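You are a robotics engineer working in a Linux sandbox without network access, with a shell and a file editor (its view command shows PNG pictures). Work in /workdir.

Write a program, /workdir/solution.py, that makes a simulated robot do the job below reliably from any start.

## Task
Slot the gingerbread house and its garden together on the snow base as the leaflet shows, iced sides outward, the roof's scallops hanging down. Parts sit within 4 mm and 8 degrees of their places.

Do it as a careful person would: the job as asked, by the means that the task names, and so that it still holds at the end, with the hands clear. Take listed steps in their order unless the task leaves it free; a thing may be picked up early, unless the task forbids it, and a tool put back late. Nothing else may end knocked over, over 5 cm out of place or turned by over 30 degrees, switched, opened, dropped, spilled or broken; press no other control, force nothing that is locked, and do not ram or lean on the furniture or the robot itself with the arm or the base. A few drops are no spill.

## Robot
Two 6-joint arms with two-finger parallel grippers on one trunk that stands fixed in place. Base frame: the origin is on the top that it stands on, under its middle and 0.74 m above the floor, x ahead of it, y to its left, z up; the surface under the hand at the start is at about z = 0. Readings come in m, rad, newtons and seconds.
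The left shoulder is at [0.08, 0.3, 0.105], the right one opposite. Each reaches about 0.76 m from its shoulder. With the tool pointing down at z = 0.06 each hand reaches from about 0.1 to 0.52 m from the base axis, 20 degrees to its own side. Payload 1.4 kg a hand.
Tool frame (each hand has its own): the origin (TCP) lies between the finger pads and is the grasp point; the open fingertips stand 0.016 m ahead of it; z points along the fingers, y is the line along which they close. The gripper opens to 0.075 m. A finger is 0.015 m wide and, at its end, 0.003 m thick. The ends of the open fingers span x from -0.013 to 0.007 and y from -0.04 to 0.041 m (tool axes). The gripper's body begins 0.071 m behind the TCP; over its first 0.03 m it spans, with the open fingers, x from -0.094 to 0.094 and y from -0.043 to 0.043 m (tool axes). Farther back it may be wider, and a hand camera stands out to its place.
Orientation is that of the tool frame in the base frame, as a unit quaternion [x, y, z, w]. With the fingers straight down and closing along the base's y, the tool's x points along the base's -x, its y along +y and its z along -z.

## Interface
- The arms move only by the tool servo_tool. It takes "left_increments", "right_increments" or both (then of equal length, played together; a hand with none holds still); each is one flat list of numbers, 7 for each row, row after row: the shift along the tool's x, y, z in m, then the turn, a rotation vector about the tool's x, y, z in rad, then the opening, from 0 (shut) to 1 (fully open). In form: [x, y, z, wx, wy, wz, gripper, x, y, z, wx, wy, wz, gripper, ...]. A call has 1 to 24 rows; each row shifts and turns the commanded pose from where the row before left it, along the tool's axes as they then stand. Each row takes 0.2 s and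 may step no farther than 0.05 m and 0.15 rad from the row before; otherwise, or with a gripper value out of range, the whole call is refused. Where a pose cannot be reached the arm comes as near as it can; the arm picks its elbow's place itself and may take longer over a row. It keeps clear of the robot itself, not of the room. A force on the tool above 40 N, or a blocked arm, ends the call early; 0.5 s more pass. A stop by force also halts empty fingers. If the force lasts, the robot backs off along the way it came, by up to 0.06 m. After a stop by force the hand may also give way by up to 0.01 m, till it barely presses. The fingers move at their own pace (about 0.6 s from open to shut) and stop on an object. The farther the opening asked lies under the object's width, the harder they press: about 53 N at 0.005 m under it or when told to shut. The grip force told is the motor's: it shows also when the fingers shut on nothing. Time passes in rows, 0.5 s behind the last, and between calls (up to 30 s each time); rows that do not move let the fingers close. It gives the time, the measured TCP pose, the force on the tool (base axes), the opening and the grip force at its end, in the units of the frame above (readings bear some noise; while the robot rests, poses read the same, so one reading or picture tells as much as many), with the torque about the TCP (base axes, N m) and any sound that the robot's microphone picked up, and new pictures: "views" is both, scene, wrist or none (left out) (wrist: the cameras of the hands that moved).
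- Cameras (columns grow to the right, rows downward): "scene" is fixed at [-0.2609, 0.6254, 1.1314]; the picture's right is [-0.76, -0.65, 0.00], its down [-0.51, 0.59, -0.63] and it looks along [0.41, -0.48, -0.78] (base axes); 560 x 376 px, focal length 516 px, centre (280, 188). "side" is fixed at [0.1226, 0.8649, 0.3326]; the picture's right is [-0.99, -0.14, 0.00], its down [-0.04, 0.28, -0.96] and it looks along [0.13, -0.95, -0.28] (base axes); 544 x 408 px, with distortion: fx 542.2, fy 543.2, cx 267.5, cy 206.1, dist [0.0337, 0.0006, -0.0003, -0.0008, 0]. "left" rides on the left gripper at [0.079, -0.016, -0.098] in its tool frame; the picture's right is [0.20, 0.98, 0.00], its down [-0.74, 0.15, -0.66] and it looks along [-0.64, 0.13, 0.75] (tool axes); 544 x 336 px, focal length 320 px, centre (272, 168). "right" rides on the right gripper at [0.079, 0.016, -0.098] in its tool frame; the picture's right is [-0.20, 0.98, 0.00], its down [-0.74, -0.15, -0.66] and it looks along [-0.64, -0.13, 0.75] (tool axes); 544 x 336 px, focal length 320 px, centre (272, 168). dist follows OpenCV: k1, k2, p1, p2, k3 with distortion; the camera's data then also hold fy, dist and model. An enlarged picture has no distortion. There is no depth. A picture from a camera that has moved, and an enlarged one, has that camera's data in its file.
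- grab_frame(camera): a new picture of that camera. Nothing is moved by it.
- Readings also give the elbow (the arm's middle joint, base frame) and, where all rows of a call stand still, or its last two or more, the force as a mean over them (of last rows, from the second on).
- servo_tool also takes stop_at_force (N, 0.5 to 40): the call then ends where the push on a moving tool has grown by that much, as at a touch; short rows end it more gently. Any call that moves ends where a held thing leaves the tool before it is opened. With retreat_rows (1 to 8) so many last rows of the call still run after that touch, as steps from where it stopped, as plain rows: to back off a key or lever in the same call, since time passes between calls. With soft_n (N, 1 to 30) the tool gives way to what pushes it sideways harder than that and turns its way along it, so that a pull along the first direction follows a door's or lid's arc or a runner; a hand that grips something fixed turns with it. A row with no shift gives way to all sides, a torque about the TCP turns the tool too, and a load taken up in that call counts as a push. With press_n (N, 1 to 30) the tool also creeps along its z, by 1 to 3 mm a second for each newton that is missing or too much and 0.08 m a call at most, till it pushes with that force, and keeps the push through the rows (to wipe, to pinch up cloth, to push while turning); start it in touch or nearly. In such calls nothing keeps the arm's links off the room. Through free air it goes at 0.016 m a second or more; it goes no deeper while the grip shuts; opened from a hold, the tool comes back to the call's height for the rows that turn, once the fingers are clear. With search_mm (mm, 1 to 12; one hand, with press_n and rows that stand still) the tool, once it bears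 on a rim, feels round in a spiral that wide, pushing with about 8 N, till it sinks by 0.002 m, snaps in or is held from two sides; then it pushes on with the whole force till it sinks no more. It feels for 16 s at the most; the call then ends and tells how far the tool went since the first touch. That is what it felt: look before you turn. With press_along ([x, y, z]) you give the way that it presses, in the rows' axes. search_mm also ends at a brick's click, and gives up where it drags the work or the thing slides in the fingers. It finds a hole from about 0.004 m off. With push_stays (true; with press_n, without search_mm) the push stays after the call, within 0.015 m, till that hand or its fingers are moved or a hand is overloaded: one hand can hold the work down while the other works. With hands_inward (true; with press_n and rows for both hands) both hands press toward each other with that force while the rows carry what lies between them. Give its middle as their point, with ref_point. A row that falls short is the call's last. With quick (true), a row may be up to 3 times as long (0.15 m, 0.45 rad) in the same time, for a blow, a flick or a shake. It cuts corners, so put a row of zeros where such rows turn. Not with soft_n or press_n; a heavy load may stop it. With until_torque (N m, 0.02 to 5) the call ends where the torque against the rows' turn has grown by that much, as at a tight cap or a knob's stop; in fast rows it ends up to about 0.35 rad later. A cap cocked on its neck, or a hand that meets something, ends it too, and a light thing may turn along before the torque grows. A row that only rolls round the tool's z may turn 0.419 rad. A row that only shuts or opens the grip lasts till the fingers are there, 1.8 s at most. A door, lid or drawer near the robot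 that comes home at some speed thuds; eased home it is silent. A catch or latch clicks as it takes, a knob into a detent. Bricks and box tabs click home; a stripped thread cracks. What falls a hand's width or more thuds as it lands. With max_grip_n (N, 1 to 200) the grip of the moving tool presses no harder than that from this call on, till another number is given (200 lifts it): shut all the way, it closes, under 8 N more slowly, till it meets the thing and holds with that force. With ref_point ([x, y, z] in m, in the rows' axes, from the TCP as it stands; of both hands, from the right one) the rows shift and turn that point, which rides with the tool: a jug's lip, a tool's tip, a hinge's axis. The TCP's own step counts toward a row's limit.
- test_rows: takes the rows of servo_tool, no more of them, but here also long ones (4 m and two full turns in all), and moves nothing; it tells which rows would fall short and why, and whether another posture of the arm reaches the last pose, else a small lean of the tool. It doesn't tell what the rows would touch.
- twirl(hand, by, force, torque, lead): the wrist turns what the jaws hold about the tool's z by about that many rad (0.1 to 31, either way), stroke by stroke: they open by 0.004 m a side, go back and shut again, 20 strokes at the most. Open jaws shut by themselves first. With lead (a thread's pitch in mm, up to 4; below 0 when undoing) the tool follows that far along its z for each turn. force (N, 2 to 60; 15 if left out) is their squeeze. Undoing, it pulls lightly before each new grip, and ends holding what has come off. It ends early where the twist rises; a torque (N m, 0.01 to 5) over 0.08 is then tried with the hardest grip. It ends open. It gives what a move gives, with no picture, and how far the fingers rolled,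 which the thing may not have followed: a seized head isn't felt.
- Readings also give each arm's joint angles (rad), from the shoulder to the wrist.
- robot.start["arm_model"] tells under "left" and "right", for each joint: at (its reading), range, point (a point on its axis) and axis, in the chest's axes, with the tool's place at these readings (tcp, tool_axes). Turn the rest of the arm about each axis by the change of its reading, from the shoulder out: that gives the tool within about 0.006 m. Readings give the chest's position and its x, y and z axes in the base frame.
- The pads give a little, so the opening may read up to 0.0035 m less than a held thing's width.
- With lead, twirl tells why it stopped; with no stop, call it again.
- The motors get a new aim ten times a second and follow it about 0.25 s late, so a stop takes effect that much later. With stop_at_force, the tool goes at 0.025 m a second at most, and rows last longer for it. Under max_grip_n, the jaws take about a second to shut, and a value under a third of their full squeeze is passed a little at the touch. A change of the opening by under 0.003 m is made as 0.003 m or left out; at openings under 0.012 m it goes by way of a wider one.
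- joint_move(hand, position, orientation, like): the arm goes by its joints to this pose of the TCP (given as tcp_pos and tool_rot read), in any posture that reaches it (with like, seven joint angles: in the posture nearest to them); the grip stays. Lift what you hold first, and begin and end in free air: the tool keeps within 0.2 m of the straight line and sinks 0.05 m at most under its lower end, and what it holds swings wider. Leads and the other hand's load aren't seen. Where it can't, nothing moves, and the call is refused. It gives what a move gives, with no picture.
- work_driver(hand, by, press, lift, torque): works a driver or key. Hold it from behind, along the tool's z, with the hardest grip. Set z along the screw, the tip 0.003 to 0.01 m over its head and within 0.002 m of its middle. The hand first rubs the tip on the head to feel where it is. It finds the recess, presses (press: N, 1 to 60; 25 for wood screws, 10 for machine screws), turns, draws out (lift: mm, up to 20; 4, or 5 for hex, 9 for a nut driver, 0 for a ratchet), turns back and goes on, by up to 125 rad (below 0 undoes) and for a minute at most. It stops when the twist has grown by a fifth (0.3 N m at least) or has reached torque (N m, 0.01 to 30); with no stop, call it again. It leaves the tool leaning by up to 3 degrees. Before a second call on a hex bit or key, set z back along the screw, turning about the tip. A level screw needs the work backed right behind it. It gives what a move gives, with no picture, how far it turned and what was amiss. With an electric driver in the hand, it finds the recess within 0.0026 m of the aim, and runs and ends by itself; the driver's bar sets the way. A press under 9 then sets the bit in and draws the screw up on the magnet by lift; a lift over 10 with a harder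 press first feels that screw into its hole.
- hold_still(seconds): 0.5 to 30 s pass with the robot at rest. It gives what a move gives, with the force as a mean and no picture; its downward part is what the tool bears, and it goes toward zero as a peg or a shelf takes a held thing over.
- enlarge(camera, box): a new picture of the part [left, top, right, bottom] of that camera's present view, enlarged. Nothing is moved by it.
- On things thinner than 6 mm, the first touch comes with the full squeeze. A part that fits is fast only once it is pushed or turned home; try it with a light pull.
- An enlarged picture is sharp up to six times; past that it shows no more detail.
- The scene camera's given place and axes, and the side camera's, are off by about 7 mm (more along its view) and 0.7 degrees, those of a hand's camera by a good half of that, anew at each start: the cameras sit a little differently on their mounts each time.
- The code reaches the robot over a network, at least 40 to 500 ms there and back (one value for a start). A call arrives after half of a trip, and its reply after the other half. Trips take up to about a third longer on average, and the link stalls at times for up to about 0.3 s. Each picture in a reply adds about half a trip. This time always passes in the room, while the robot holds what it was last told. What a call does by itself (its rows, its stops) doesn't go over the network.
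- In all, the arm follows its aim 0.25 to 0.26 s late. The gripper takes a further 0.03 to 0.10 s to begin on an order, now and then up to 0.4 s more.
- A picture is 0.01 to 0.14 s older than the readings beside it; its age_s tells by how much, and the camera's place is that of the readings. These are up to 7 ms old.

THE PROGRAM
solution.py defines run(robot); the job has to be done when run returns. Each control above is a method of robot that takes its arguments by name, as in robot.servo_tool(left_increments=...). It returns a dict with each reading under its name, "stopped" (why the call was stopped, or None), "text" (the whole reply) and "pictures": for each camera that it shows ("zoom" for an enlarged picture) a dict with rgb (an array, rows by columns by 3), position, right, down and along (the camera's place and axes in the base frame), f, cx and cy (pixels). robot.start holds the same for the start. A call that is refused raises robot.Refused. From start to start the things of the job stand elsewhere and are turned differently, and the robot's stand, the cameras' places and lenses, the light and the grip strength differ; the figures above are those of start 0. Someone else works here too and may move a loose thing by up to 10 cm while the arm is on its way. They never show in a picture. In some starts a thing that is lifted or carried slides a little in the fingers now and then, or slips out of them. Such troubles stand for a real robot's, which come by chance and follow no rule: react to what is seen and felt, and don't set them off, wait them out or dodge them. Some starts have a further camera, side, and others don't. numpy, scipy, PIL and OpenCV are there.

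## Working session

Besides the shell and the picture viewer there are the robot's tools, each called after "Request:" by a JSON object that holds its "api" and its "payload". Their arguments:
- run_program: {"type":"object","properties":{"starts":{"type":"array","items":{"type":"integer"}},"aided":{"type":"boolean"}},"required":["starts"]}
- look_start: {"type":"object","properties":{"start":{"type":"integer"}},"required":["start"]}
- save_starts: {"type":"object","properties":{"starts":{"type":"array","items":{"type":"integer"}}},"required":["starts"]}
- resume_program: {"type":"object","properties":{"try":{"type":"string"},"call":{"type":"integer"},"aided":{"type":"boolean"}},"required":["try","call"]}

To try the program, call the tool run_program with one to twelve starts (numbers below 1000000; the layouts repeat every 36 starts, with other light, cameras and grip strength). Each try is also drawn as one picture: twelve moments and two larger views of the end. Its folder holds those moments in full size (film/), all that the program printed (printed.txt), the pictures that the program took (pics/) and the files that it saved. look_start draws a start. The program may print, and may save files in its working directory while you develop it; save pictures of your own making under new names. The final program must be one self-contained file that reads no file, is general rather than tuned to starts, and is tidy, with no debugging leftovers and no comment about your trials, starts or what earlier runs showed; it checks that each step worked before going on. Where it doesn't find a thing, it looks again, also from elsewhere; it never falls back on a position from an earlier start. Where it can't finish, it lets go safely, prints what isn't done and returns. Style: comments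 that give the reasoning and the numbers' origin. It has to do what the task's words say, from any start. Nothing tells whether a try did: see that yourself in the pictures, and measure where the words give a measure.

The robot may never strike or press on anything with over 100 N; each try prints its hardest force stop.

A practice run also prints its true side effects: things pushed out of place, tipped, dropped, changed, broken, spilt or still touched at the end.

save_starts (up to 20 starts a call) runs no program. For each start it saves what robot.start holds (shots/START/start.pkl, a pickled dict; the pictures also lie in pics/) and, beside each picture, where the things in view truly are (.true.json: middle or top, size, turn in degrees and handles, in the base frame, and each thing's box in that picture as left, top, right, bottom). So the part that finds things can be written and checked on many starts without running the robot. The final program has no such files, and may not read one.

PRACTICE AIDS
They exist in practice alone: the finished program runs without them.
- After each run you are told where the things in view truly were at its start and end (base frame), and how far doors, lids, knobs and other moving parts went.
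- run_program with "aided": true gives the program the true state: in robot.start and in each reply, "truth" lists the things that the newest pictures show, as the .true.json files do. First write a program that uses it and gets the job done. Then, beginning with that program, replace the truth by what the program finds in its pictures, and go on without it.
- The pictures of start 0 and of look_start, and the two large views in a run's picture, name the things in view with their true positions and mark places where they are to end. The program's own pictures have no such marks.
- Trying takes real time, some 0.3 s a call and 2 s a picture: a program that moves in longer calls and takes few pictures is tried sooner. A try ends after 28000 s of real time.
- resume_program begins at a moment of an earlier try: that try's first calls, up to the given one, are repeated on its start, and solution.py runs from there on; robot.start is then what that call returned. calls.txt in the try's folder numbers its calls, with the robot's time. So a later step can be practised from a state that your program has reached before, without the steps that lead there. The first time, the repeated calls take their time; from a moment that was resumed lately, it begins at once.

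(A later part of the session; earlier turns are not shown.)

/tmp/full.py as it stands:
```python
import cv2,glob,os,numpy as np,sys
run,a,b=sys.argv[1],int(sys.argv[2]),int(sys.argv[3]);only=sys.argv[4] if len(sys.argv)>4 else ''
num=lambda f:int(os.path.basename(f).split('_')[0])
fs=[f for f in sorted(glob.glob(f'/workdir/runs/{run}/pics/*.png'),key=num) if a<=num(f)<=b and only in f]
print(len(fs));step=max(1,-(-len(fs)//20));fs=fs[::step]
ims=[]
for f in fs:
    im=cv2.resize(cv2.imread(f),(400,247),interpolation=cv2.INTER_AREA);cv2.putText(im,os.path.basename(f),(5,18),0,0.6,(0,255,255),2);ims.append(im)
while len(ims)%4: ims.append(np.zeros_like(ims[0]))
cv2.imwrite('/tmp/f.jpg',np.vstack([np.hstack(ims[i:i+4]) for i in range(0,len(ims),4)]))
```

```bash
cd /workdir/dev; cat job.py
```

```text
from cell import *
#--
# ---------------------------------------------------------------------------------------------------------------
# The job: the leaflet's places, and how a part is taken, carried, slotted in and checked.
# ---------------------------------------------------------------------------------------------------------------
# The points of each kind of part (mm) that have to find their way into a slot, or over a peg.
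TIPS = {kind: np.array([(0, -u, 0), (0, u, 0)]) / 1000 for kind, u in
        dict(wall=70, roof=52, door=45, window=45, tree=14, man=14, fence=30, chimney=12, stick=0, gumdrop=0).items()}
TIPS['ridge'] = np.array([(-0.052, 0, 0), (0.052, 0, 0)])
SUNK = dict(stick=15, ridge=0, gumdrop=0, chimney=0)  # how deep (mm) a part sits in its rack; the plates by 9 mm
MESH = 0.03  # the height over its place at which a gable's slots reach the foot of the walls' slots
GRASPS = {kind: Grasps(kind) for kind in SKINS}
REGRIP = 1.5  # the cost of one more pick and place, on the scale of grasp_costs
CLEARINGS = [(245, -340), (310, -340), (280, -200), (420, 390)]  # bare spots on the mat (mm)
SEATED = [0.002, 0.002, 0.002, 0.03, 0.08, 0.03]  # the spread of a part that has just been let go
NUDGED = [0.0008, 0.0008, 0.0003, 0.005, 0.015, 0.01]  # and how far it may have been pushed since it was inspected
# How a small part may sit askew in its place: a sweet caught on the rim, a stick jammed in its hole.
ASKEW = {kind: [about((0, 0, pivot), screw((0, 0, 0.003, tilt * np.cos(a), tilt * np.sin(a), 0)))
                for a in np.arange(8) * np.pi / 4]
         for kind, pivot, tilt in (('gumdrop', 0, 0.45), ('chimney', 0.018, 0.75), ('stick', 0, 0.3))}
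LEANING = [0.003, 0.003, 0.003, 0.2, 0.2, 0.03]  # the spread about each of those
SURE = 0.6  # a sweet shows half its edges even when it sits askew, so it takes more than that


class Lost(Exception):
    """A part (the argument) is not where it was thought to be."""


def is_slotted(part):
    """Whether this is a plate that stands in a slot. It has room to lean there by up to 15 degrees."""
    return part.name not in (*SWEETS, 'stick', 'ridge') and part.T[2, 2] > 0.95 and part.T[2, 3] < 0.02


def upright(part):
    """The pose in which a part is gripped. The wrist can't follow a plate that leans much, so that is stood up first."""
    lean = np.arcsin(-part.T[2, 0]) if is_slotted(part) else 0
    return part.T @ about((0, 0, 0.0045), turn(1, -lean)) if abs(lean) > 0.05 else part.T


class Place:
    """Where a part is to go. `entry`: the height above it (mm) at which the part has to find its slot.
    `anchors`: points in the part's frame (mm) and the places of the parts that take them. `over`: places that it shuts in."""

    def __init__(self, name, kind, T, entry, anchors=(), over=()):
        self.name, self.kind, self.T, self.anchors = name, kind, T, anchors
        self.entry, self.rise = entry / 1000, entry / 1000 + 0.014
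        # From this height on the part is let go. In a plain slot a plate falls home by itself, where a push might snap it.
        self.near = 0.0055 if entry and not anchors and kind != 'stick' else 0.004
        self.carriers = list(dict.fromkeys(place for _, place in anchors))
        self.needs = self.carriers + list(over)
        self.part = self.seen = None
        self.failed = []  # the legs that were meant to fill it

    def ties(self):
        return [Tie(place.part, None, place.seen, NUDGED) for place in self.carriers]

    def goal(self):
        """The place, shifted and turned about the upright to where the parts that carry it truly stand."""
        if not self.anchors or not all(place.part for place in self.carriers):
            return self.T
        drawn = move(self.T, np.array([point for point, place in self.anchors]) / 1000)
        true = np.array([move(place.part.T @ inv(place.T), p) for p, (_, place) in zip(drawn, self.anchors)])
        a, b = ((p - p.mean(0)) @ (1, 1j, 0) for p in (drawn, true))
        return shift(true.mean(0)) @ turn(2, np.angle(np.vdot(a, b))) @ shift(-drawn.mean(0)) @ self.T

    def holds(self, part, T=None):
        """Whether the part sits at its goal (or at T) as closely as the task asks: tips and middle within 4 mm, not tilted."""
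        T, points = self.goal() if T is None else T, np.vstack([TIPS[self.kind], part.shape.middle])
        miss = np.linalg.norm(move(part.T @ GRASPS[self.kind].symmetries, points) - move(T, points), axis=2)
        return miss.max(1).min() < 0.004 and part.T[:3, 2] @ T[:3, 2] > np.cos(np.radians(7))


def leaflet():
    """The places, in the leaflet's order."""
    walls = [Place(f'{name} wall', 'wall', at(HOUSE_X, HOUSE_Y + 45 * s, SLOT_Z, -90 * s), 10) for name, s in SIDE.items()]
    gables = [Place(f'{kind} gable', kind, at(HOUSE_X + 52 * s, HOUSE_Y, SNOW_Z, 90 + 90 * s), 60,
                    [((0, -45 * s, 35), walls[0]), ((0, 45 * s, 35), walls[1])]) for kind, s in (('window', 1), ('door', -1))]
    slope = shift(-LUG / 1000, 0, (SLOPE - LUG) / 1000) @ turn(1, np.pi / 4) @ shift(-0.0035, 0, 0)
    roofs = [Place(f'{name} roof', 'roof', at(HOUSE_X, HOUSE_Y, SNOW_Z, -90 * s) @ slope, 0,
                   [((0, 52 * s, 0), gables[0]), ((0, -52 * s, 0), gables[1])]) for name, s in SIDE.items()]
    top = SNOW_Z + SHOULDER
    ridge = Place('ridge', 'ridge', at(HOUSE_X, HOUSE_Y, top), 11.7,
                  [((52, 0, 10), gables[0]), ((-52, 0, 10), gables[1])], roofs)
    sweets = [Place(name, name.split()[-1], at(HOUSE_X + x, HOUSE_Y, top + 8), 6, [((d, 0, 0), ridge) for d in (-9, 9)])
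              for name, x in (('back gumdrop', 31), ('front gumdrop', -31), ('chimney', 0))]
    garden = [Place(name, name.split()[-1], at(x, HOUSE_Y + y, SLOT_Z), 10)
              for name, x, y in (('left stick', 302, 26), ('right stick', 302, -26), ('tree', 288, 72), ('man', 288, -72),
                                 ('left fence', 238, 60), ('right fence', 238, -60))]
    return walls + gables + roofs + [ridge] + sweets + garden


class Leg:
    """One pick and place. The part is held by its grasp c; `symmetry` tells which way round at either end."""

    def __init__(self, arm, part, origin, place, c, symmetry):
        grasps = GRASPS[part.name]
        self.arm, self.part, self.origin, self.place = arm, part, origin, place
        self.grasp, self.end = grasps.poses[symmetry[0], c], place.goal() @ grasps.poses[symmetry[1], c]
        self.width, self.opening, self.back = grasps.width[c], grasps.opening[c], grasps.back[c]
        self.blame = 1  # what a failure of this leg adds to the cost of doing the same again

    def likeness(self, tools):
        """How alike poses of this arm's tool are to the leg's ends: 1 at either, 0.15 from about 35 degrees or 0.17 m off."""
        off = [np.linalg.norm((tools - T) * (1, 1, 1, 5), axis=(-2, -1)) for T in (self.origin.T @ self.grasp, self.end)]
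        return np.maximum(1 - np.min(off, 0), 0.15)


class Builder(Cell):
    def __init__(self, robot):
        super().__init__(robot)
        self.places = leaflet()
        self.lost, self.doubted = [self.unseen(kind) for kind in SWEETS], None

    @staticmethod
    def unseen(kind):
        """A part that is yet to be found. The search for it begins in front of the right arm."""
        return Thing(kind, SHAPES[kind], at(330, -300, 0))

    def seek(self, part):
        """Finds a part anew. Its last place counts as taken till the search is over."""
        likely = [part.T] + [place.T for place in (*self.places, *self.rests(part)) if place.kind == part.name]
        found = self.find(part, np.array(likely))
        self.parts = [other for other in self.parts if other is not part] + [part] * found

    def rests(self, part):
        """Free places where a part can be stood down to be gripped anew."""
        kind = part.name
        if kind in SWEETS:
            poses = [at(x, y, MAT_Z, yaw) for x, y in CLEARINGS for yaw in (0, 45)]
            if part.T[2, 2] < 0.5:  # one that lies may have to be turned round first
                poses += [at(x, y, MAT_Z + 1000 * part.shape.high[0], yaw) @ turn(1, np.pi / 2) @ shift(-part.shape.middle)
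                          for x, y in CLEARINGS[:3] for yaw in range(0, 360, 90)]
        elif kind == 'ridge':  # across two of the long racks
            poses = [at(x, y, 21, yaw) for x, y in ((275, 230), (427, 230), (437, -190)) for yaw in (-25, 0, 25)]
        elif kind == 'stick':
            poses = [T for name, T in RACKED if name == kind]
        else:
            half = min(part.shape.high[1] * 1000, 75)
            poses = [at(x, y, RACK_Z, yaw) for x, y, _, slot in RACKS if slot > half for yaw in (0, 180)]
        others = [other for other in self.parts if other is not part]
        return [Place('rest', kind, T, SUNK.get(kind, 9))
                for T in poses if gaps(move(T, SKINS[kind]), np.zeros(1), others) > 0.002]

    def plan(self, part, place, rests=(), strict=True):
        """The cost of the best way to get a part to its place by way of any rests, and that way's first leg.
        Whatever is like a leg that has failed costs more."""
        grasps, arms = GRASPS[part.name], list(self.arms.values())
        entry = place.entry * 1000 if self.is_near(part, place) else SUNK.get(part.name, 9)
        stops = [Place('origin', part.name, upright(part), entry), place, *rests]

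        def cost(arm, stop):
            tools = stop.goal() @ grasps.poses
            return (grasp_costs(arm, tools, grasps.back, grasps.opening, stop, self.fixtures(arm, part), strict)
                    + sum(leg.blame * leg.likeness(tools) for leg in place.failed if leg.arm is arm))
        costs = np.array([[cost(arm, stop) for arm in arms] for stop in stops])
        legs = costs.min(2)[:, None] + costs.min(2) + grasps.cost + REGRIP
        total, following = dijkstra(legs.min((2, 3)), indices=1, return_predecessors=True)
        if np.isinf(total[0]):
            return np.inf, None
        stop = following[0]
        a, c = np.unravel_index(legs[0, stop].argmin(), legs.shape[2:])
        return total[0], Leg(arms[a], part, stops[0], stops[stop], c, costs[[0, stop], a, :, c].argmin(1))

    @staticmethod
    def is_near(part, place):
        return np.linalg.norm((part.T - place.T)[:3, 3] * (1, 1, 0.3)) < 0.025

    def spares(self, place):
        """The parts that could fill a place. One that sits badly in it comes before all others."""
        placed = [other.part for other in self.places]
        parts = [part for part in self.parts if part.name == place.kind and part not in placed]
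        return [part for part in parts if self.is_near(part, place)] or parts

    def next_leg(self, place):
        """The next pick and place toward filling this place, or None if there is no part or no way."""
        while self.lost:
            self.seek(self.lost[0])
            del self.lost[0]
        if not self.spares(place):
            self.snapshots = []
            self.seek(self.unseen(place.kind))
        ways = [self.plan(part, place) for part in self.spares(place)]
        # A regrip is thought about only if the straight way costs more than the regrip alone would, and a tight way last.
        for strict, bearable in ((True, 2 * REGRIP + 1), (False, 1000)):
            if all(cost > bearable for cost, _ in ways):
                ways = [self.plan(part, place, self.rests(part), strict) for part in self.spares(place)]
        return min(ways, key=lambda way: way[0])[1] if ways else None

    def aim(self, leg):
        """The tool's pose for the grasp. There is known to be room for it only near where it was planned."""
        T = upright(leg.part) @ leg.grasp
        off = twist(inv(leg.origin.T @ leg.grasp) @ T)
        if np.linalg.norm(off[:3]) + 0.06 * np.linalg.norm(off[3:]) > 0.009:
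            raise Stopped('the part has moved')
        return T

    def approach(self, leg):
        """Brings the open hand in front of the part, and makes sure that the part is still there."""
        arm, part = leg.arm, leg.part
        ends = [self.aim(leg), leg.end]
        self.make_room(arm, self.needs(arm, ends + [arm.withdrawn(T, leg.back) for T in ends]))
        arm.open_to(leg.opening)
        self.travel(arm, arm.destination(arm.withdrawn(ends[0], leg.back)))
        view = self.picture(arm.hand)
        share = self.fit([view], self.resting(part), upsets=turn(1, np.array([-0.18, 0.18])) if is_slotted(part) else ())
        snapshots = [(view, self.hiders())]
        # A part that is hidden, or seen edge-on, shows few of its edges too. One that is gone shows the colours behind it.
        if share < SEEN and share + self.likeness(part, snapshots) < -0.1:
            raise Lost(part)
        # One view may mislead, as from a gumdrop's end. So the search that it sets off, which takes two, has the last word.
        self.doubted = part if part is not self.doubted and self.has_toppled(part, snapshots) else None
        if self.doubted:
            raise Lost(part)
        arm.settle(arm.withdrawn(self.aim(leg), leg.back), np.zeros(3), 0.002, 3)

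    @staticmethod
    def close(leg):
        """Closes the fingers with 3 to 7 N, as gingerbread may snap from about 9 N on. Tells whether the part is in them."""
        arm, kind = leg.arm, leg.part.name
        if kind == 'stick':
            arm.clamp(7)
            return abs(arm.opening - leg.width) < 0.003
        # Squeezes are in mm. A pinch varies by some tenths, so the same one gets a few tries before a harder one.
        # A gumdrop tapers, so it is felt for in steps. It is light, and needs less force.
        if kind == 'gumdrop':
            squeezes, least = (1.1, 1.5, 2, 2, 2.5, 3), 1.8
        elif leg.width < 0.0075:
            squeezes, least = (0.5, 0.5, 0.5, 0.5, 0.8, 0.8), 3.5
        else:
            squeezes, least = (1, 1, 1, 1.4, 1.4), 2.8
        for squeeze in squeezes:
            if arm.pinch(leg.width, squeeze / 1000) > least:
                return True
            arm.open_to(leg.opening)
        return False

    def options(self, leg, place):
        """What it costs to leave the part at a place, as it sits in the fingers, for each of its symmetries.
        It is let go a little above the place."""
        arm, part = leg.arm, leg.part
        tools = shift(0, 0, 0.002) @ place.goal() @ GRASPS[part.name].symmetries @ inv(arm.seat)
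        return grasp_costs(arm, tools, leg.back, leg.opening, place, self.fixtures(arm, part), strict=False)

    def stand_up(self, leg):
        """Straddles a leaning plate with the fingers wider apart, and draws it upright."""
        arm, part, T, wide = leg.arm, leg.part, self.aim(leg), leg.opening + 0.025
        astride = shift(1.2 * (part.T @ leg.grasp - T)[:3, 3] * (1, 1, 0)) @ T
        if not clearance(arm, arm.joints(astride)[None], wide, self.fixtures(arm, part))[0] > 0:
            raise NoWay('no room beside the leaning part')
        arm.open_to(wide)
        for stage in (arm.withdrawn(astride, leg.back), astride, T):
< truncated lines 252-305 >
...(part)[:3, 2] if part.T[2, 2] > 0.97 else np.array([0, 0, 1])
        if part.name in SWEETS and not leg.origin.entry:
            ups = up + 0.3 * np.array([(0, 0, 0), (1, 0, 0), (-1, 0, 0), (0, 1, 0), (0, -1, 0)])
            halfway = arm.joints(shift(0.007 * ups) @ arm.tool())
            up = ups[np.nan_to_num(clearance(arm, halfway, arm.opening, self.obstacles(arm), arm.load(), 0.003)).argmax()]
        clear = shift(leg.origin.rise * up) @ arm.tool()
        for _ in range(3):
            with suppress(Stopped):
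                arm.slide(clear)
                if arm.holds():
                    return
            if not arm.holds():
                break
        arm.held = None
        raise Lost(part)

    def pictures(self, arm, points):
        """The working hand's view, and the other's: whole, to tell where it is, and enlarged."""
        views = [self.picture(arm.hand), self.picture(arm.partner.hand, points)]
        return views + [self.picture(arm.partner.hand)] if views[1].f > 1.1 * arm.partner.lens['f'] else views

    def is_watched(self, arm):
        """Whether the other hand's camera has the held part in sight."""
        self.scenery()
        other, skin = arm.partner, SKINS[arm.held.name]
        return self.hidden(other, [other.body.T @ other.eye], move(arm.held.T, skin[::len(skin) // 60 + 1]))[0] < 0.9

    def look(self, arm, place, slip=0.001, touching=False):
        """Sees how the held part sits in the fingers, where it may slide by about `slip` and swivel, and how it stands to
        its place. That takes both hands' cameras: one alone can't tell a slide along its line of sight, so is trusted less."""
        part, watched = arm.held, self.is_watched(arm)
        views = self.pictures(arm, np.vstack([move(T, SKINS[part.name]) for T in (part.T, place.goal())]))
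        slip *= 1 if watched else 0.3
        focus = Tie(part, arm.body, arm.seat, [slip, 0.0003, slip, 0.004, 20 * slip, 0.004], inv(arm.seat))
        # A stick is clamped too hard to swivel far, and is so plain that a search for that would find chance likenesses.
        swivels = turn(1, np.array([-0.5, 0.5])) if watched and part.name != 'stick' else ()
        share = self.fit(views, focus, place.ties(), arm if touching else None, swivels)
        if share < SEEN and not arm.holds():
            arm.held, part.T = None, arm.last_felt
            raise Lost(part)
        return share

    def bring(self, leg, place, again):
        """Carries the held part over its place and brings the other hand's camera to watch from the side.
        If the part shows badly from there, or this is done `again`, chance picks another side."""
        arm, goal, skin = leg.arm, place.goal(), SKINS[place.kind]
        tool = goal @ inv(arm.seat)
        blockers = self.needs(arm, [tool, arm.withdrawn(tool, leg.back)])
        with suppress(Stopped):
            self.park(arm.partner, blockers)
        self.travel(arm, arm.destination(shift(0, 0, place.rise) @ tool))
        sight = goal[:3, 3] - (tool @ arm.eye)[:3, 3]
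        aside = np.array([sight[1], -sight[0], 0]) / np.hypot(*sight[:2])
        # To be seen: the part's foot as it enters, and the lower end of its body, which the fingers may hide.
        points = [move(shift(0, 0, height) @ goal, skin[skin[:, 2] < top])
                  for height, top in ((place.entry + 0.004, 0.001), (place.rise, 0.03))]
        points = np.vstack([group[::len(group) // 10 + 1] for group in points])
        for chance in (0.4 * again, 0.4, 0.6):
            facings = np.array([aside, -aside]) + (0, 0, 0.6) + RANDOM.uniform(-1, 1, (2, 3)) * chance + (0, 0, chance)
            self.watch(arm.partner, points, facings, blockers)
            if self.look(arm, place, 0.002) > 0.4 and self.is_watched(arm):
                return

    @staticmethod
    def misses(arm, place):
        """How far the tips of the held part are beside their places, and how far above them."""
        tips = TIPS[place.kind]
        x, y, z = (move(arm.tool() @ arm.seat, tips) - move(place.goal(), tips)).T
        return np.hypot(x, y), z

    @staticmethod
    def above(arm, place, height):
        """The tool's pose that holds the part at this height over its place. There is known to be room for the hand only
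        as it was brought here, so a part that has swivelled far has to be brought anew."""
        T = shift(0, 0, height) @ place.goal() @ inv(arm.seat)
        if np.linalg.norm(twist(inv(arm.tool()) @ T)[3:]) > 0.2:
            raise NoWay('the part has swivelled')
        return T

    def insert(self, arm, place):
        """Gets the held part into its slot. It won't slide in from the rim, so a miss means a new aim."""
        entry = place.entry
        for _ in range(4):
            with suppress(Stopped):
                hover = self.above(arm, place, entry + 0.007)
                arm.slide(hover)
                arm.settle(hover, arm.seat[:3, 3], 0.002, 3)
                arm.relax()
                for _ in range(2):
                    self.look(arm, place)
                    arm.align(self.above(arm, place, entry), move(arm.seat, TIPS[place.kind]), 0.0004)
                arm.dip(self.misses(arm, place)[1].max() - max(entry - 0.006, -0.001), arm.seat[:3, 3])
                self.look(arm, place, touching=True)
                aside, heights = self.misses(arm, place)
                # Being lower than the rim proves the aim. Without a slot, the aim itself has to be seen.
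                entered = heights.max() < max(entry - 0.0015, place.near) and (entry or aside.max() < 0.0017)
                if entered and (entry < MESH or self.mesh(arm, place)) and self.lower(arm, place):
                    return True
        arm.slide(shift(0, 0, place.rise - self.misses(arm, place)[1].min()) @ arm.tool())
        return False

    def mesh(self, arm, place):
        """A gable has to find the walls' slots once more, half way down. There is no room for a run-up in there,
        so the aim is mended by nudges."""
        point = move(arm.seat, (0, 0, 0.016))
        for _ in range(4):
            arm.slide(self.above(arm, place, MESH + 0.007), 0.002)
            self.look(arm, place, touching=True)
            arm.settle(self.above(arm, place, max(self.misses(arm, place)[1].mean(), MESH + 0.003)), point, 0.0008)
            arm.dip(self.misses(arm, place)[1].max() - MESH + 0.008, point)
            self.look(arm, place, touching=True)
            if self.misses(arm, place)[1].max() < MESH - 0.004:
                return True
        return False

    def lower(self, arm, place):
        """Takes the part nearly home, in stages that are too short to press hard if it catches."""
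        if place.kind == 'stick':  # it has room to lean in its hole, and jams there unless it is pressed home
            arm.dip(self.misses(arm, place)[1].max() + 0.003, arm.seat[:3, 3])
            self.look(arm, place, touching=True)
        last = np.inf
        while (heights := self.misses(arm, place)[1]).max() > place.near:
            if heights.max() > last - 0.001:
                return False
            last = heights.max()
            arm.slide(self.above(arm, place, max(heights.min() - 0.011, 0.001)), 0.002)
            self.look(arm, place, touching=True)
        return True

    def deliver(self, leg):
        """Puts the held part in its place. If that fails it goes back where it came from, or to a rest."""
        arm, part = leg.arm, leg.part
        for count, place in enumerate((leg.place, leg.place, leg.origin, leg.origin, *self.rests(part)[:3])):
            with suppress(Stopped):
                costs = self.options(leg, place)
                if np.isfinite(costs.min()):
                    arm.seat = arm.seat @ inv(GRASPS[part.name].symmetries[costs.argmin()])
                    self.bring(leg, place, count > 0)
                    if self.insert(arm, place):
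                        return place
        # The last resort is to lower it till it nearly touches whatever is below.
        poses = shift(np.outer(np.arange(0, 0.4, 0.002), (0, 0, -1))) @ arm.tool()
        q = arm.joints(poses)
        q = q[np.cumprod(slack(q) > 0) > 0]
        arm.slide(poses[np.cumprod(clearance(arm, q[1:], arm.opening, self.obstacles(arm), arm.load()) > 0.001).sum()])
        raise Stopped('the part could not be put anywhere')

    def carry(self, leg):
        """Carries out a leg, and tells where the part was put."""
        with self.holding(leg):
            self.lift(leg)
            place = self.deliver(leg)
        leg.part.T = place.goal()
        return place

    def inspect(self, arm, place):
        """Sees where a part has come to rest, with both cameras as they stand, and from closer if that isn't convincing."""
        part = place.part
        share = self.fit(self.pictures(arm, move(part.T, SKINS[part.name])), Tie(part, None, part.T, SEATED), place.ties())
        for seen in [place] + place.carriers:
            seen.seen = seen.part.T
        if share < (SURE if part.name in SWEETS else SEEN) or not place.holds(part):
            self.confirm(place)
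        self.judge(place)

    def confirm(self, place):
        """Takes a second opinion, by edges and colours. A part that was felt to go in counts as placed unless the
        pictures speak against it."""
        part, self.snapshots = place.part, []
        closeups = self.study(part.name, part.T)
        amiss = [place.goal() @ T for T in ASKEW.get(part.name, ())] + [tie.T for tie in self.attitudes(part)[2:]]
        guesses = [(place.goal(), SEATED), (part.T, SEATED)] + [(T, LEANING) for T in amiss]
        share, likeness = self.weigh(part, [Tie(part, None, *guess, shift(part.shape.middle)) for guess in guesses], closeups)
        if share < SEEN:
            if likeness < -0.2:
                place.part = None
                raise Lost(part)
            part.T = place.goal()
        place.seen = part.T

    def is_built_on(self, place):
        return any(other.part and place in other.needs for other in self.places)

    def judge(self, place):
        """A part that sits badly is to be put in anew, unless it is shut in by now."""
        if place.part and not place.holds(place.part) and not self.is_built_on(place):
            place.part = None

    @contextmanager
    def trying(self, step):
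        """Tells of a step that fails, and lets the work go on."""
        try:
            yield
        except Lost as lost:
            part, self.snapshots = lost.args[0], []
            print(f'{step}: the {part.name} is not where it should be')
            self.lost.append(part)
        except (Stopped, self.robot.Refused, ValueError) as trouble:  # the last comes from a fit that breaks down
            print(f'{step}: {trouble}')

    def fill(self, place):
        """A place takes one to three legs if all goes well; the others are for what goes wrong."""
        failed, enough = place.failed, len(place.failed) + 5
        for _ in range(8):
            with self.trying(place.name):
                leg = self.next_leg(place)
                if not leg:
                    print(f'{place.name}: no part was found that a hand can take there')
                    return
                leg.blame = min(len(failed), 1)  # a single failure may be bad luck
                failed.append(leg)
                end = self.carry(leg)
                if end is place:
                    place.part, place.seen = leg.part, leg.part.T
                    self.inspect(leg.arm, place)
                elif end is leg.place:
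                    failed.pop()
            if place.part or len(failed) >= enough:
                return

    def review(self):
        """Looks at the work from all round, since a later step may have upset an earlier one."""
        self.snapshots = []
        corners = np.array([(0.24, -0.05, 0.03), (0.24, 0.1, 0.03), (0.45, 0.025, 0.16)])
        for arm in self.arms.values():
            self.make_room(arm)
            for facing in ((-1, 0.4 * SIDE[arm.hand], 1), (0.1, SIDE[arm.hand], 0.9)):
                self.snapshot(arm, corners, [facing], (0.27, 0.4))
        overview = self.snapshots
        for place in self.places:
            if part := place.part:
                with self.trying(place.name):
                    share = self.polish(Tie(part, None, part.T, NUDGED), overview)
                    doubtful = share < SURE if part.name in SWEETS else share < SEEN and self.likeness(part, overview) < -0.05
                    if doubtful or not place.holds(part):
                        self.confirm(place)
                    place.seen = part.T
        for place in reversed(self.places):
            self.judge(place)

    def straighten(self, place):
        """The gables have play in the walls, and stay leaning once their load is off their feet. The ridge, gripped
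        where it is and drawn back along its length, takes them along. Tells whether that was called for."""
        ridge = place.part
        # The rest of the task's 4 mm is left for the error of the fit and for the sweets' play in their rings.
        if not ridge or abs((ridge.T - place.T)[0, 3]) < 0.0015:
            return False
        leg = self.plan(ridge, Place(place.name, place.kind, place.T, 0))[1]
        if not leg:
            raise NoWay('no hand can get at the ridge')
        with self.holding(leg):
            upright = shift((place.T - ridge.T)[0, 3], 0, 0) @ leg.arm.tool()
            leg.arm.slide(upright, 0.001)
            leg.arm.settle(upright, np.zeros(3), 0.001, 3)
        for rider in self.places:
            if rider.part and place in rider.carriers:
                rider.part.T = rider.goal()
        return True

    def is_open(self, place):
        """Whether a place is empty, all that it needs is there, and nothing has been built on it."""
        return not place.part and not self.is_built_on(place) and all(need.part for need in place.needs)

    def build(self):
        self.wake()
        with self.trying('survey'):
            self.survey()
        ridge, = (place for place in self.places if place.kind == 'ridge')
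        for rounds_left in (3, 2, 1, 0):
            for place in self.places:
                if self.is_open(place):
                    self.fill(place)
            with self.trying('review'):
                self.review()
                if rounds_left and self.straighten(ridge):
                    continue
                if not any(map(self.is_open, self.places)):
                    return


def run(robot):
    builder = Builder(robot)
    with builder.trying('start'):
        builder.build()
        for arm in builder.arms.values():
            with builder.trying('parking'):
                builder.park(arm)
    undone = [place.name for place in builder.places if not (place.part and place.holds(place.part, place.T))]
    print('Not done: ' + ', '.join(undone) if undone else 'The house and its garden stand.')
```

```bash
cd /workdir/dev; sed -n 100,170p plan.py; cat model.py; cd /workdir; python3 /tmp/full.py 077_start30 1200 1360 .png
```

```text
                    free[i, j] = free[j, i] = True
            else:
                return nodes[way]
    return None


class Grasps:
    """All ways to hold a kind of part. `poses[k, c]` is the tool in the part's frame for grasp c, turned by the part's
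    k-th symmetry. `cost` favours a grip over the part's middle, where a push from below doesn't swivel it."""

    def __init__(self, kind):
        shape = SHAPES[kind]
        folds = dict(stick=24, gumdrop=24, chimney=4, ridge=2).get(kind, 1)
        self.symmetries = turn(2, 2 * np.pi * np.arange(folds) / folds)
        across_x, across_z = turn(2, np.pi / 2), turn(0, np.pi / 2)
        # A pinch: its middle (mm), a turn that brings y to its direction, its width, how far (mm) ahead of the TCP, a cost.
        if kind == 'stick':
            pinches = [((0, 0, z), np.eye(4), 10, ahead, abs(z - 42) / 60) for z in (26, 34, 42, 50) for ahead in (6, 12)]
        elif kind == 'gumdrop':
            pinches = [((0, 0, z), np.eye(4), 17, ahead, 0.0) for z in (9, 12) for ahead in (9, 13)]
            # One that lies can also be taken by its ends, if need be from above the board's edge beside it.
            pinches += [((0, 0, 10.3), across_z, 21.5, ahead, ahead / 10) for ahead in (12, 17.5)]
        elif kind == 'chimney':
            pinches = [((0, 0, z), np.eye(4), 20, ahead, 0.0) for z in (14, 20, 26) for ahead in (7, 12)]
            pinches += [((0, 0, 18), across_z, 36, 12, 0.5)]
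        elif kind == 'ridge':
            # The roofs come up close under it, so the shallower the grip, the more the hand may lean.
            pinches = [((x, 0, z), np.eye(4), 36, ahead, abs(x) / 40 + (z - 4) / 8)
                       for x in range(-60, 61, 10) for z, ahead in ((4, 8), (5, 13), (7, 13))]
            pinches += [((x, y, 4), across_z, 8, 11, 2 + abs(x) / 40) for x in (-67, 67) for y in (-10, 0, 10)]
        else:
            grid = np.stack(np.meshgrid(np.arange(-66, 67, 6), np.arange(6, 118, 6)), -1).reshape(-1, 2)
            inside = -outside(shape.solids[0][0] * 1000, grid)
            pinches = [((0, -u, v), across_x, 7, 7, abs(u) / 30 + max(0, 9 - deep) / 4)
                       for (u, v), deep in zip(grid, inside) if deep > 4.9]
        # The chimney has few pinches and may lie in a tight spot, so it gets finer steps.
        rolls = turn(1, np.radians(np.arange(0, 360, 5 if kind == 'chimney' else 15)))
        rolls = (rolls[:, None] @ turn(2, np.array([0, np.pi]))).reshape(-1, 4, 4)
        poses = np.concatenate([shift(np.array(p) / 1000) @ axis @ rolls @ shift(0, 0, -ahead / 1000)
                                for p, axis, _, ahead, _ in pinches])
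        width, ahead, cost = (np.repeat([pinch[k] for pinch in pinches], len(rolls)) for k in (2, 3, 4))
        # How far the part reaches back between the fingers: the hand has to back off that much to come free.
        back = -move(inv(poses), SKINS[kind])
        depth = np.where((back[..., 0] > -0.012) & (back[..., 0] < 0.03 + np.maximum(back[..., 2], 0)), back[..., 2], -1).max(1)
        keep = (depth < 0.05) & (back[..., 2].max(1) < 0.075)
        self.poses, self.width, self.back = self.symmetries[:, None] @ poses[keep], width[keep] / 1000, depth[keep] + 0.026
        self.cost = cost[keep] + np.maximum(depth[keep] - 0.015, 0) * 25
        self.opening = self.width + LEEWAY


def grasp_costs(arm, tools, back, opening, place, things, strict=True):
    """What it costs this arm to take or leave a part at each pose of its tool (inf: it can't). The part is to go
    straight up out of the place, and the open hand straight back. A plan is `strict`, to leave room for an uneven grip."""
    there, withdrawn, risen = q = arm.joints(np.array([tools, arm.withdrawn(tools, back), shift(0, 0, place.rise) @ tools]))
    room = slack(q).min(0)
    cost = np.where(room > (0.05 if strict else 0.02), 8 * np.maximum(0.2 - room, 0) + 0.4 * (1 + tools[..., 2, 2]), np.inf)
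    for width in np.unique(opening):
        for step, shut in ((there, 0), (there, LEEWAY), (withdrawn, 0), ((there + withdrawn) / 2, 0), (risen, LEEWAY)):
            rows = np.isfinite(cost) & (opening == width)
            gap = clearance(arm, step[rows], width - shut, things, most=0.008)
            cost[rows] += np.where(gap > (0.001 if strict else 0), (0.008 - gap) ** 2 * 25000, np.inf)
        # The hand tilts by up to 3 degrees while it aims, so its back is better off with more room: near the house,
        # and where a sweet lies among the other parts.
        in_house, strewn = place.name not in ('origin', 'rest'), place.name == 'origin' and place.kind in SWEETS
        rows = np.isfinite(cost) & (opening == width) & (in_house or strewn)
        cost[rows] += 300 * (0.005 - clearance(arm, there[rows], width - LEEWAY * in_house, things, most=0.005, sway=0.055))
    # Nothing should stand between the hand camera and the fingers.
    rows = np.isfinite(cost)
    sight = move(tools[rows], np.outer(np.arange(0.1, 0.8, 0.04), arm.eye[:3, 3]))
    cost[rows] += 1.5 * (gaps(sight, np.zeros(1), things, most=0.003) < 0.002)
    return cost
from vision import *
#--
# ---------------------------------------------------------------------------------------------------------------
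# The kit. Sizes are in mm, measured in enlarged pictures. The kit's frame has z = 0 on the table, x toward the
# leaflet and y to the left. A flat part's frame has its origin in the middle of its foot, z up, the icing toward -x.
# ---------------------------------------------------------------------------------------------------------------
FRONT = np.array([[0, 0, -1.0], [-1, 0, 0], [0, 1, 0]])  # (right, up, out of the iced side) in a part's frame
HOUSE_X, HOUSE_Y, SNOW_Z, SLOT_Z, MAT_Z, RACK_Z = 395, 25, 27, 17, 9, 12
SLOPE, LUG, SHOULDER = 114.8, 62.1, 106.3  # a gable's slope is |u| + v = SLOPE, from the lug up to the shoulder


def at(x, y, z, yaw=0.0):
    return shift(np.array([x, y, z]) / 1000) @ turn(2, np.radians(yaw))


def plate(outline, *piping, colour='icing'):
    shape = Shape().prism([outline], -3.5, 3.5, 'ginger', FRONT, bevel=0.45)
    for points in piping:
        shape.line(np.array(points, float), 3.9, 2.0, colour, FRONT)
    return shape.done()


def gable(*piping):
    half = [(38.7, 0), (40.7, 2), (40.7, 32), (49.3, 32), (49.3, 2), (51.3, 0), (65, 0), (65, 45.3), (73.6, 54), (68.6, 59),
            (LUG, SLOPE - LUG), (SLOPE - SHOULDER, SHOULDER), (5, SHOULDER), (5, 115.5), (2.5, 118)]
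    wave = np.array([(9, 101), (14, 93.5), (20, 90), (25, 82.5), (30.5, 79.5), (35.5, 72), (41, 69), (46.5, 60.5), (52, 57.5)])
    return plate(mirrored(half), wave, wave * (-1, 1), *piping)


def ridge_strip():
    shape = Shape().prism([rect(-75, 75, -18, 18)] + [rect(x - 4.5, x + 4.5, -5.8, 5.8) for x in (-52, 52)], 0, 8, 'ginger')
    for x in (-31, 31):
        shape.prism([circle(x, 0, 12.3, 16), circle(x, 0, 9.7, 16)], 8, 14, 'icing')
    return shape.prism([rect(-13.5, 13.5, -13.5, 13.5), rect(-10.7, 10.7, -10.7, 10.7)], 8, 14, 'icing').done()


def snow_base():
    slots = [(x, HOUSE_Y + side * y, a, b) for side in (-1, 1)
             for x, y, a, b in ((HOUSE_X, 45, 70.8, 4.25), (288, 72, 4.25, 10.8), (238, 60, 4.25, 30.8), (302, 26, 5.75, 5.75))]
    holes = [circle(x, y, a) if a == b else rect(x - a, x + a, y - b, y + b) for x, y, a, b in slots]
    shape = Shape().prism([rect(220, 480, -85, 135)] + holes, MAT_Z, SNOW_Z, 'snow', inside='hollow')
    for x, y, a, b in slots:
        shape.face(np.c_[rect(x - a, x + a, y - b, y + b), np.full(4, SLOT_Z)], 'hollow')
        rim = rect(x - a - 2.0, x + a + 2.0, y - b - 2.0, y + b + 2.0)
        shape.line(np.vstack([rim, rim[:1]]), SNOW_Z + 0.1, 1.5, 'rim')
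    for k in range(5):
        shape.patch(circle(236 + 21 * k, HOUSE_Y - 4 * (-1) ** k, 8, 16), SNOW_Z + 0.25, 'dot')
    return shape.done()


# Racks: middle, half length, half length of the slot.
RACKS = ([(x, 250, 84, 76.7) for x in (240, 310, 390, 465)] + [(x, -200, 84, 76.7) for x in (400, 475)]
         + [(320, y, 38, 11.8) for y in (-155, -240)] + [(240, y, 38, 31.7) for y in (-155, -245)])


def board():
    shape = Shape().box(210, 500, -395, 445, 0, 8, 'wood').box(214, 496, -391, 441, 8, MAT_Z, 'mat')
    for x, y, length, slot in RACKS:
        hole = rect(x - 4.3, x + 4.3, y - slot, y + slot)
        shape.prism([rect(x - 12, x + 12, y - length, y + length), hole], MAT_Z, 21, 'wood')
        shape.face(np.c_[hole, np.full(4, RACK_Z)], 'wood')
    shape.prism([rect(367, 473, -359, -331)] + [circle(x, -345, 5.75) for x in (385, 455)], MAT_Z, 27, 'wood')
    for x in (260, 340):
        shape.box(x - 5, x + 5, 367, 417, MAT_Z, 19, 'wood')
    return shape.done()


SHAPES = dict(
    wall=plate(mirrored([(70, 0), (70, 70), (58.3, 70), (56.3, 68), (56.3, 40), (47.7, 40), (47.7, 68), (45.7, 70)]),
               *[[(u + d, 26), (u + d, 50)] for u in (-22, 22) for d in (-11, 0, 11)],
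               *[[(u - 11, v), (u + 11, v)] for u in (-22, 22) for v in (26, 38, 50)]),
    door=gable(np.vstack([[(16, 2)], circle(0, 36.4, 16, 9, 0, np.pi), [(-16, 2)]])),
    window=gable(circle(0, 50.5, 16, 17, 0, 2 * np.pi), [(-16, 50.5), (16, 50.5)], [(0, 34.5), (0, 66.5)]),
    roof=plate(rect(-75, 75, 0, 66), *[circle(u, 63.2 - 13.5 * row, 9.2, 5, np.pi, 2 * np.pi) for row in range(4)
                                       for u in np.arange(-54 - 9 * (row % 2), 64, 18)]),
    tree=plate(mirrored([(10, 0), (10, 17), (27, 17), (12, 37), (21, 37), (7, 55), (13.5, 55), (0, 76)]),
               [(0, 69), (-7, 58), (7, 49), (-14, 40), (12, 30), (-19, 20)], colour='green'),
    man=plate(mirrored([(10, 0), (10, 12), (16, 13), (18, 19), (11, 31), (11, 37), (22, 36), (25, 41), (22, 46), (5.5, 49),
                        *circle(0, 59, 10, 6, -0.9, np.pi / 2).round(2)]), [(-19, 36), (-19, 44)], [(19, 36), (19, 44)]),
    fence=plate(mirrored([(30, 0), (30, 30), (24, 36), (18, 30), (12, 36), (6, 30), (0, 36)]),
                *[[(u, 14), (u, 32)] for u in range(-24, 25, 12)]),
    ridge=ridge_strip(),
    stick=Shape().lathe([(3.8, 0), (5, 1.3), (5, 58.7), (3.8, 60)], 'icing').done(),
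    gumdrop=Shape().lathe([(7.5, 0), (8.6, 1.2), (8.6, 12), (5.6, 19.5), (1.5, 20.7)], 'red').done(),
    chimney=Shape().box(-9.9, 9.9, -9.9, 9.9, 0, 30.3, 'cocoa')
                   .prism([rect(-9.9, 9.9, -9.9, 9.9)], 30.3, 36, 'icing', bevel=0.9).done(),
    base=snow_base(), board=board())
SKINS = {kind: SHAPES[kind].skin() for kind in SHAPES if kind not in ('base', 'board')}

RACKED = [('wall', at(240, 250, RACK_Z)), ('wall', at(310, 250, RACK_Z)), ('roof', at(390, 250, RACK_Z)),
          ('roof', at(465, 250, RACK_Z)), ('door', at(400, -200, RACK_Z)), ('window', at(475, -200, RACK_Z)),
          ('tree', at(320, -155, RACK_Z)), ('man', at(320, -240, RACK_Z)), ('fence', at(240, -155, RACK_Z)),
          ('fence', at(240, -245, RACK_Z)), ('ridge', at(300, 392, 19)), ('stick', at(385, -345, RACK_Z)),
          ('stick', at(455, -345, RACK_Z))]
SWEETS = ('gumdrop', 'gumdrop', 'chimney')  # these are strewn about

# A map of the table (m), and the height of the bare kit on it.
GRID = np.stack(np.meshgrid(np.arange(0.07, 0.58, 0.002), np.arange(-0.5, 0.53, 0.002), indexing='ij'), -1)
GROUND = np.max([(outside(loop, GRID.reshape(-1, 2)) < 0) * top for kind in ('base', 'board')
                 for loop, bottom, top, frame in SHAPES[kind].solids], 0).reshape(GRID.shape[:2])


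def grounded(poses, points):
    """The poses, each lowered or raised till these points of a part just touch the ground."""
    points = move(poses, points)
    cells = np.clip(np.rint((points[..., :2] - GRID[0, 0]) / 0.002).astype(int), 0, np.array(GROUND.shape) - 1)
    return shift(np.outer((GROUND[cells[..., 0], cells[..., 1]] - points[..., 2]).max(1), (0, 0, 1))) @ poses


def camera_mount(hand):
    """The hand camera's pose in the tool's frame, from the robot's data sheet."""
    s = SIDE[hand]
    axes = np.array([(0.2 * s, 0.98, 0), (-0.74, 0.15 * s, -0.66), (-0.64, 0.13 * s, 0.75)]).T
    return pose(Rot.from_matrix(axes).as_matrix(), (0.079, -0.016 * s, -0.098))


# A finger is a wedge, fitted to its outline in the hand camera. Rows: z, x from, x to, y from, y to (tool's frame).
FINGER = np.array([(-54, -78, 6.5, 3.2, 25.3), (-45, -61.4, 6.5, 2.9, 21.1), (-30, -45, 6.6, 1.8, 14.5),
                   (-16, -32.1, 6.8, 0.8, 8.2), (-4, -21, 6.6, 0, 5.6), (6, -11.9, 6.8, -0.3, 3.7),
                   (14, -4, 6.6, -0.3, 2.3), (16, -3.5, 5.3, 0.3, 1.9)])


def finger(side):
    rings = [np.array([(x1, y0, z), (x1, y1, z), (x0, min(y0 + 3, y1), z), (x0, y0, z)])[::side] * (1, side, 1)
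             for z, x0, x1, y0, y1 in FINGER]
    return Shape().loft(rings, 'finger', -1).box(-97, 7, *sorted((side * 3.2, side * 26)), -70, -54, 'unknown', False).done()


FINGERS = {side: finger(side) for side in (1, -1)}

# What the arms must keep off: table, back wall, right wall, its foam panel, the cabinet, and the room that the leaflet
# may take (it leans back by 23 degrees or more and stands up to 50 mm to either side).
UPRIGHT = np.array([[1, 0, 0], [0, 0, -1], [0, 1, 0]])  # the frame of an outline in x and z
ROOM = (Shape().box(-50, 720, -505, 540, -100, 0, 'table').box(725, 900, -700, 900, 0, 900, 'unknown')
        .box(-200, 900, -700, -545, 0, 900, 'unknown').box(-200, 260, -700, -495, 0, 900, 'unknown')
        .box(290, 900, 580, 900, 0, 205, 'unknown')
        .prism([[(515, 0), (760, 0), (760, 290), (638, 290)]], -310, 240, 'unknown', UPRIGHT).done())
# In the robot's frame: the plates under its arms, with the 20 mm that it keeps its hands off them, and the camera pole.
PLATES = Shape().box(0, 116, 180, 420, 0, 25, 'unknown').box(0, 116, -420, -180, 0, 25, 'unknown').done()
POLE = (Shape().box(-45, 45, -45, 45, 0, 70, 'unknown')
        .prism([[(-25, 0), (25, 0), (-42, 500), (-92, 500)]], -25, 25, 'unknown', UPRIGHT).done())
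41
```

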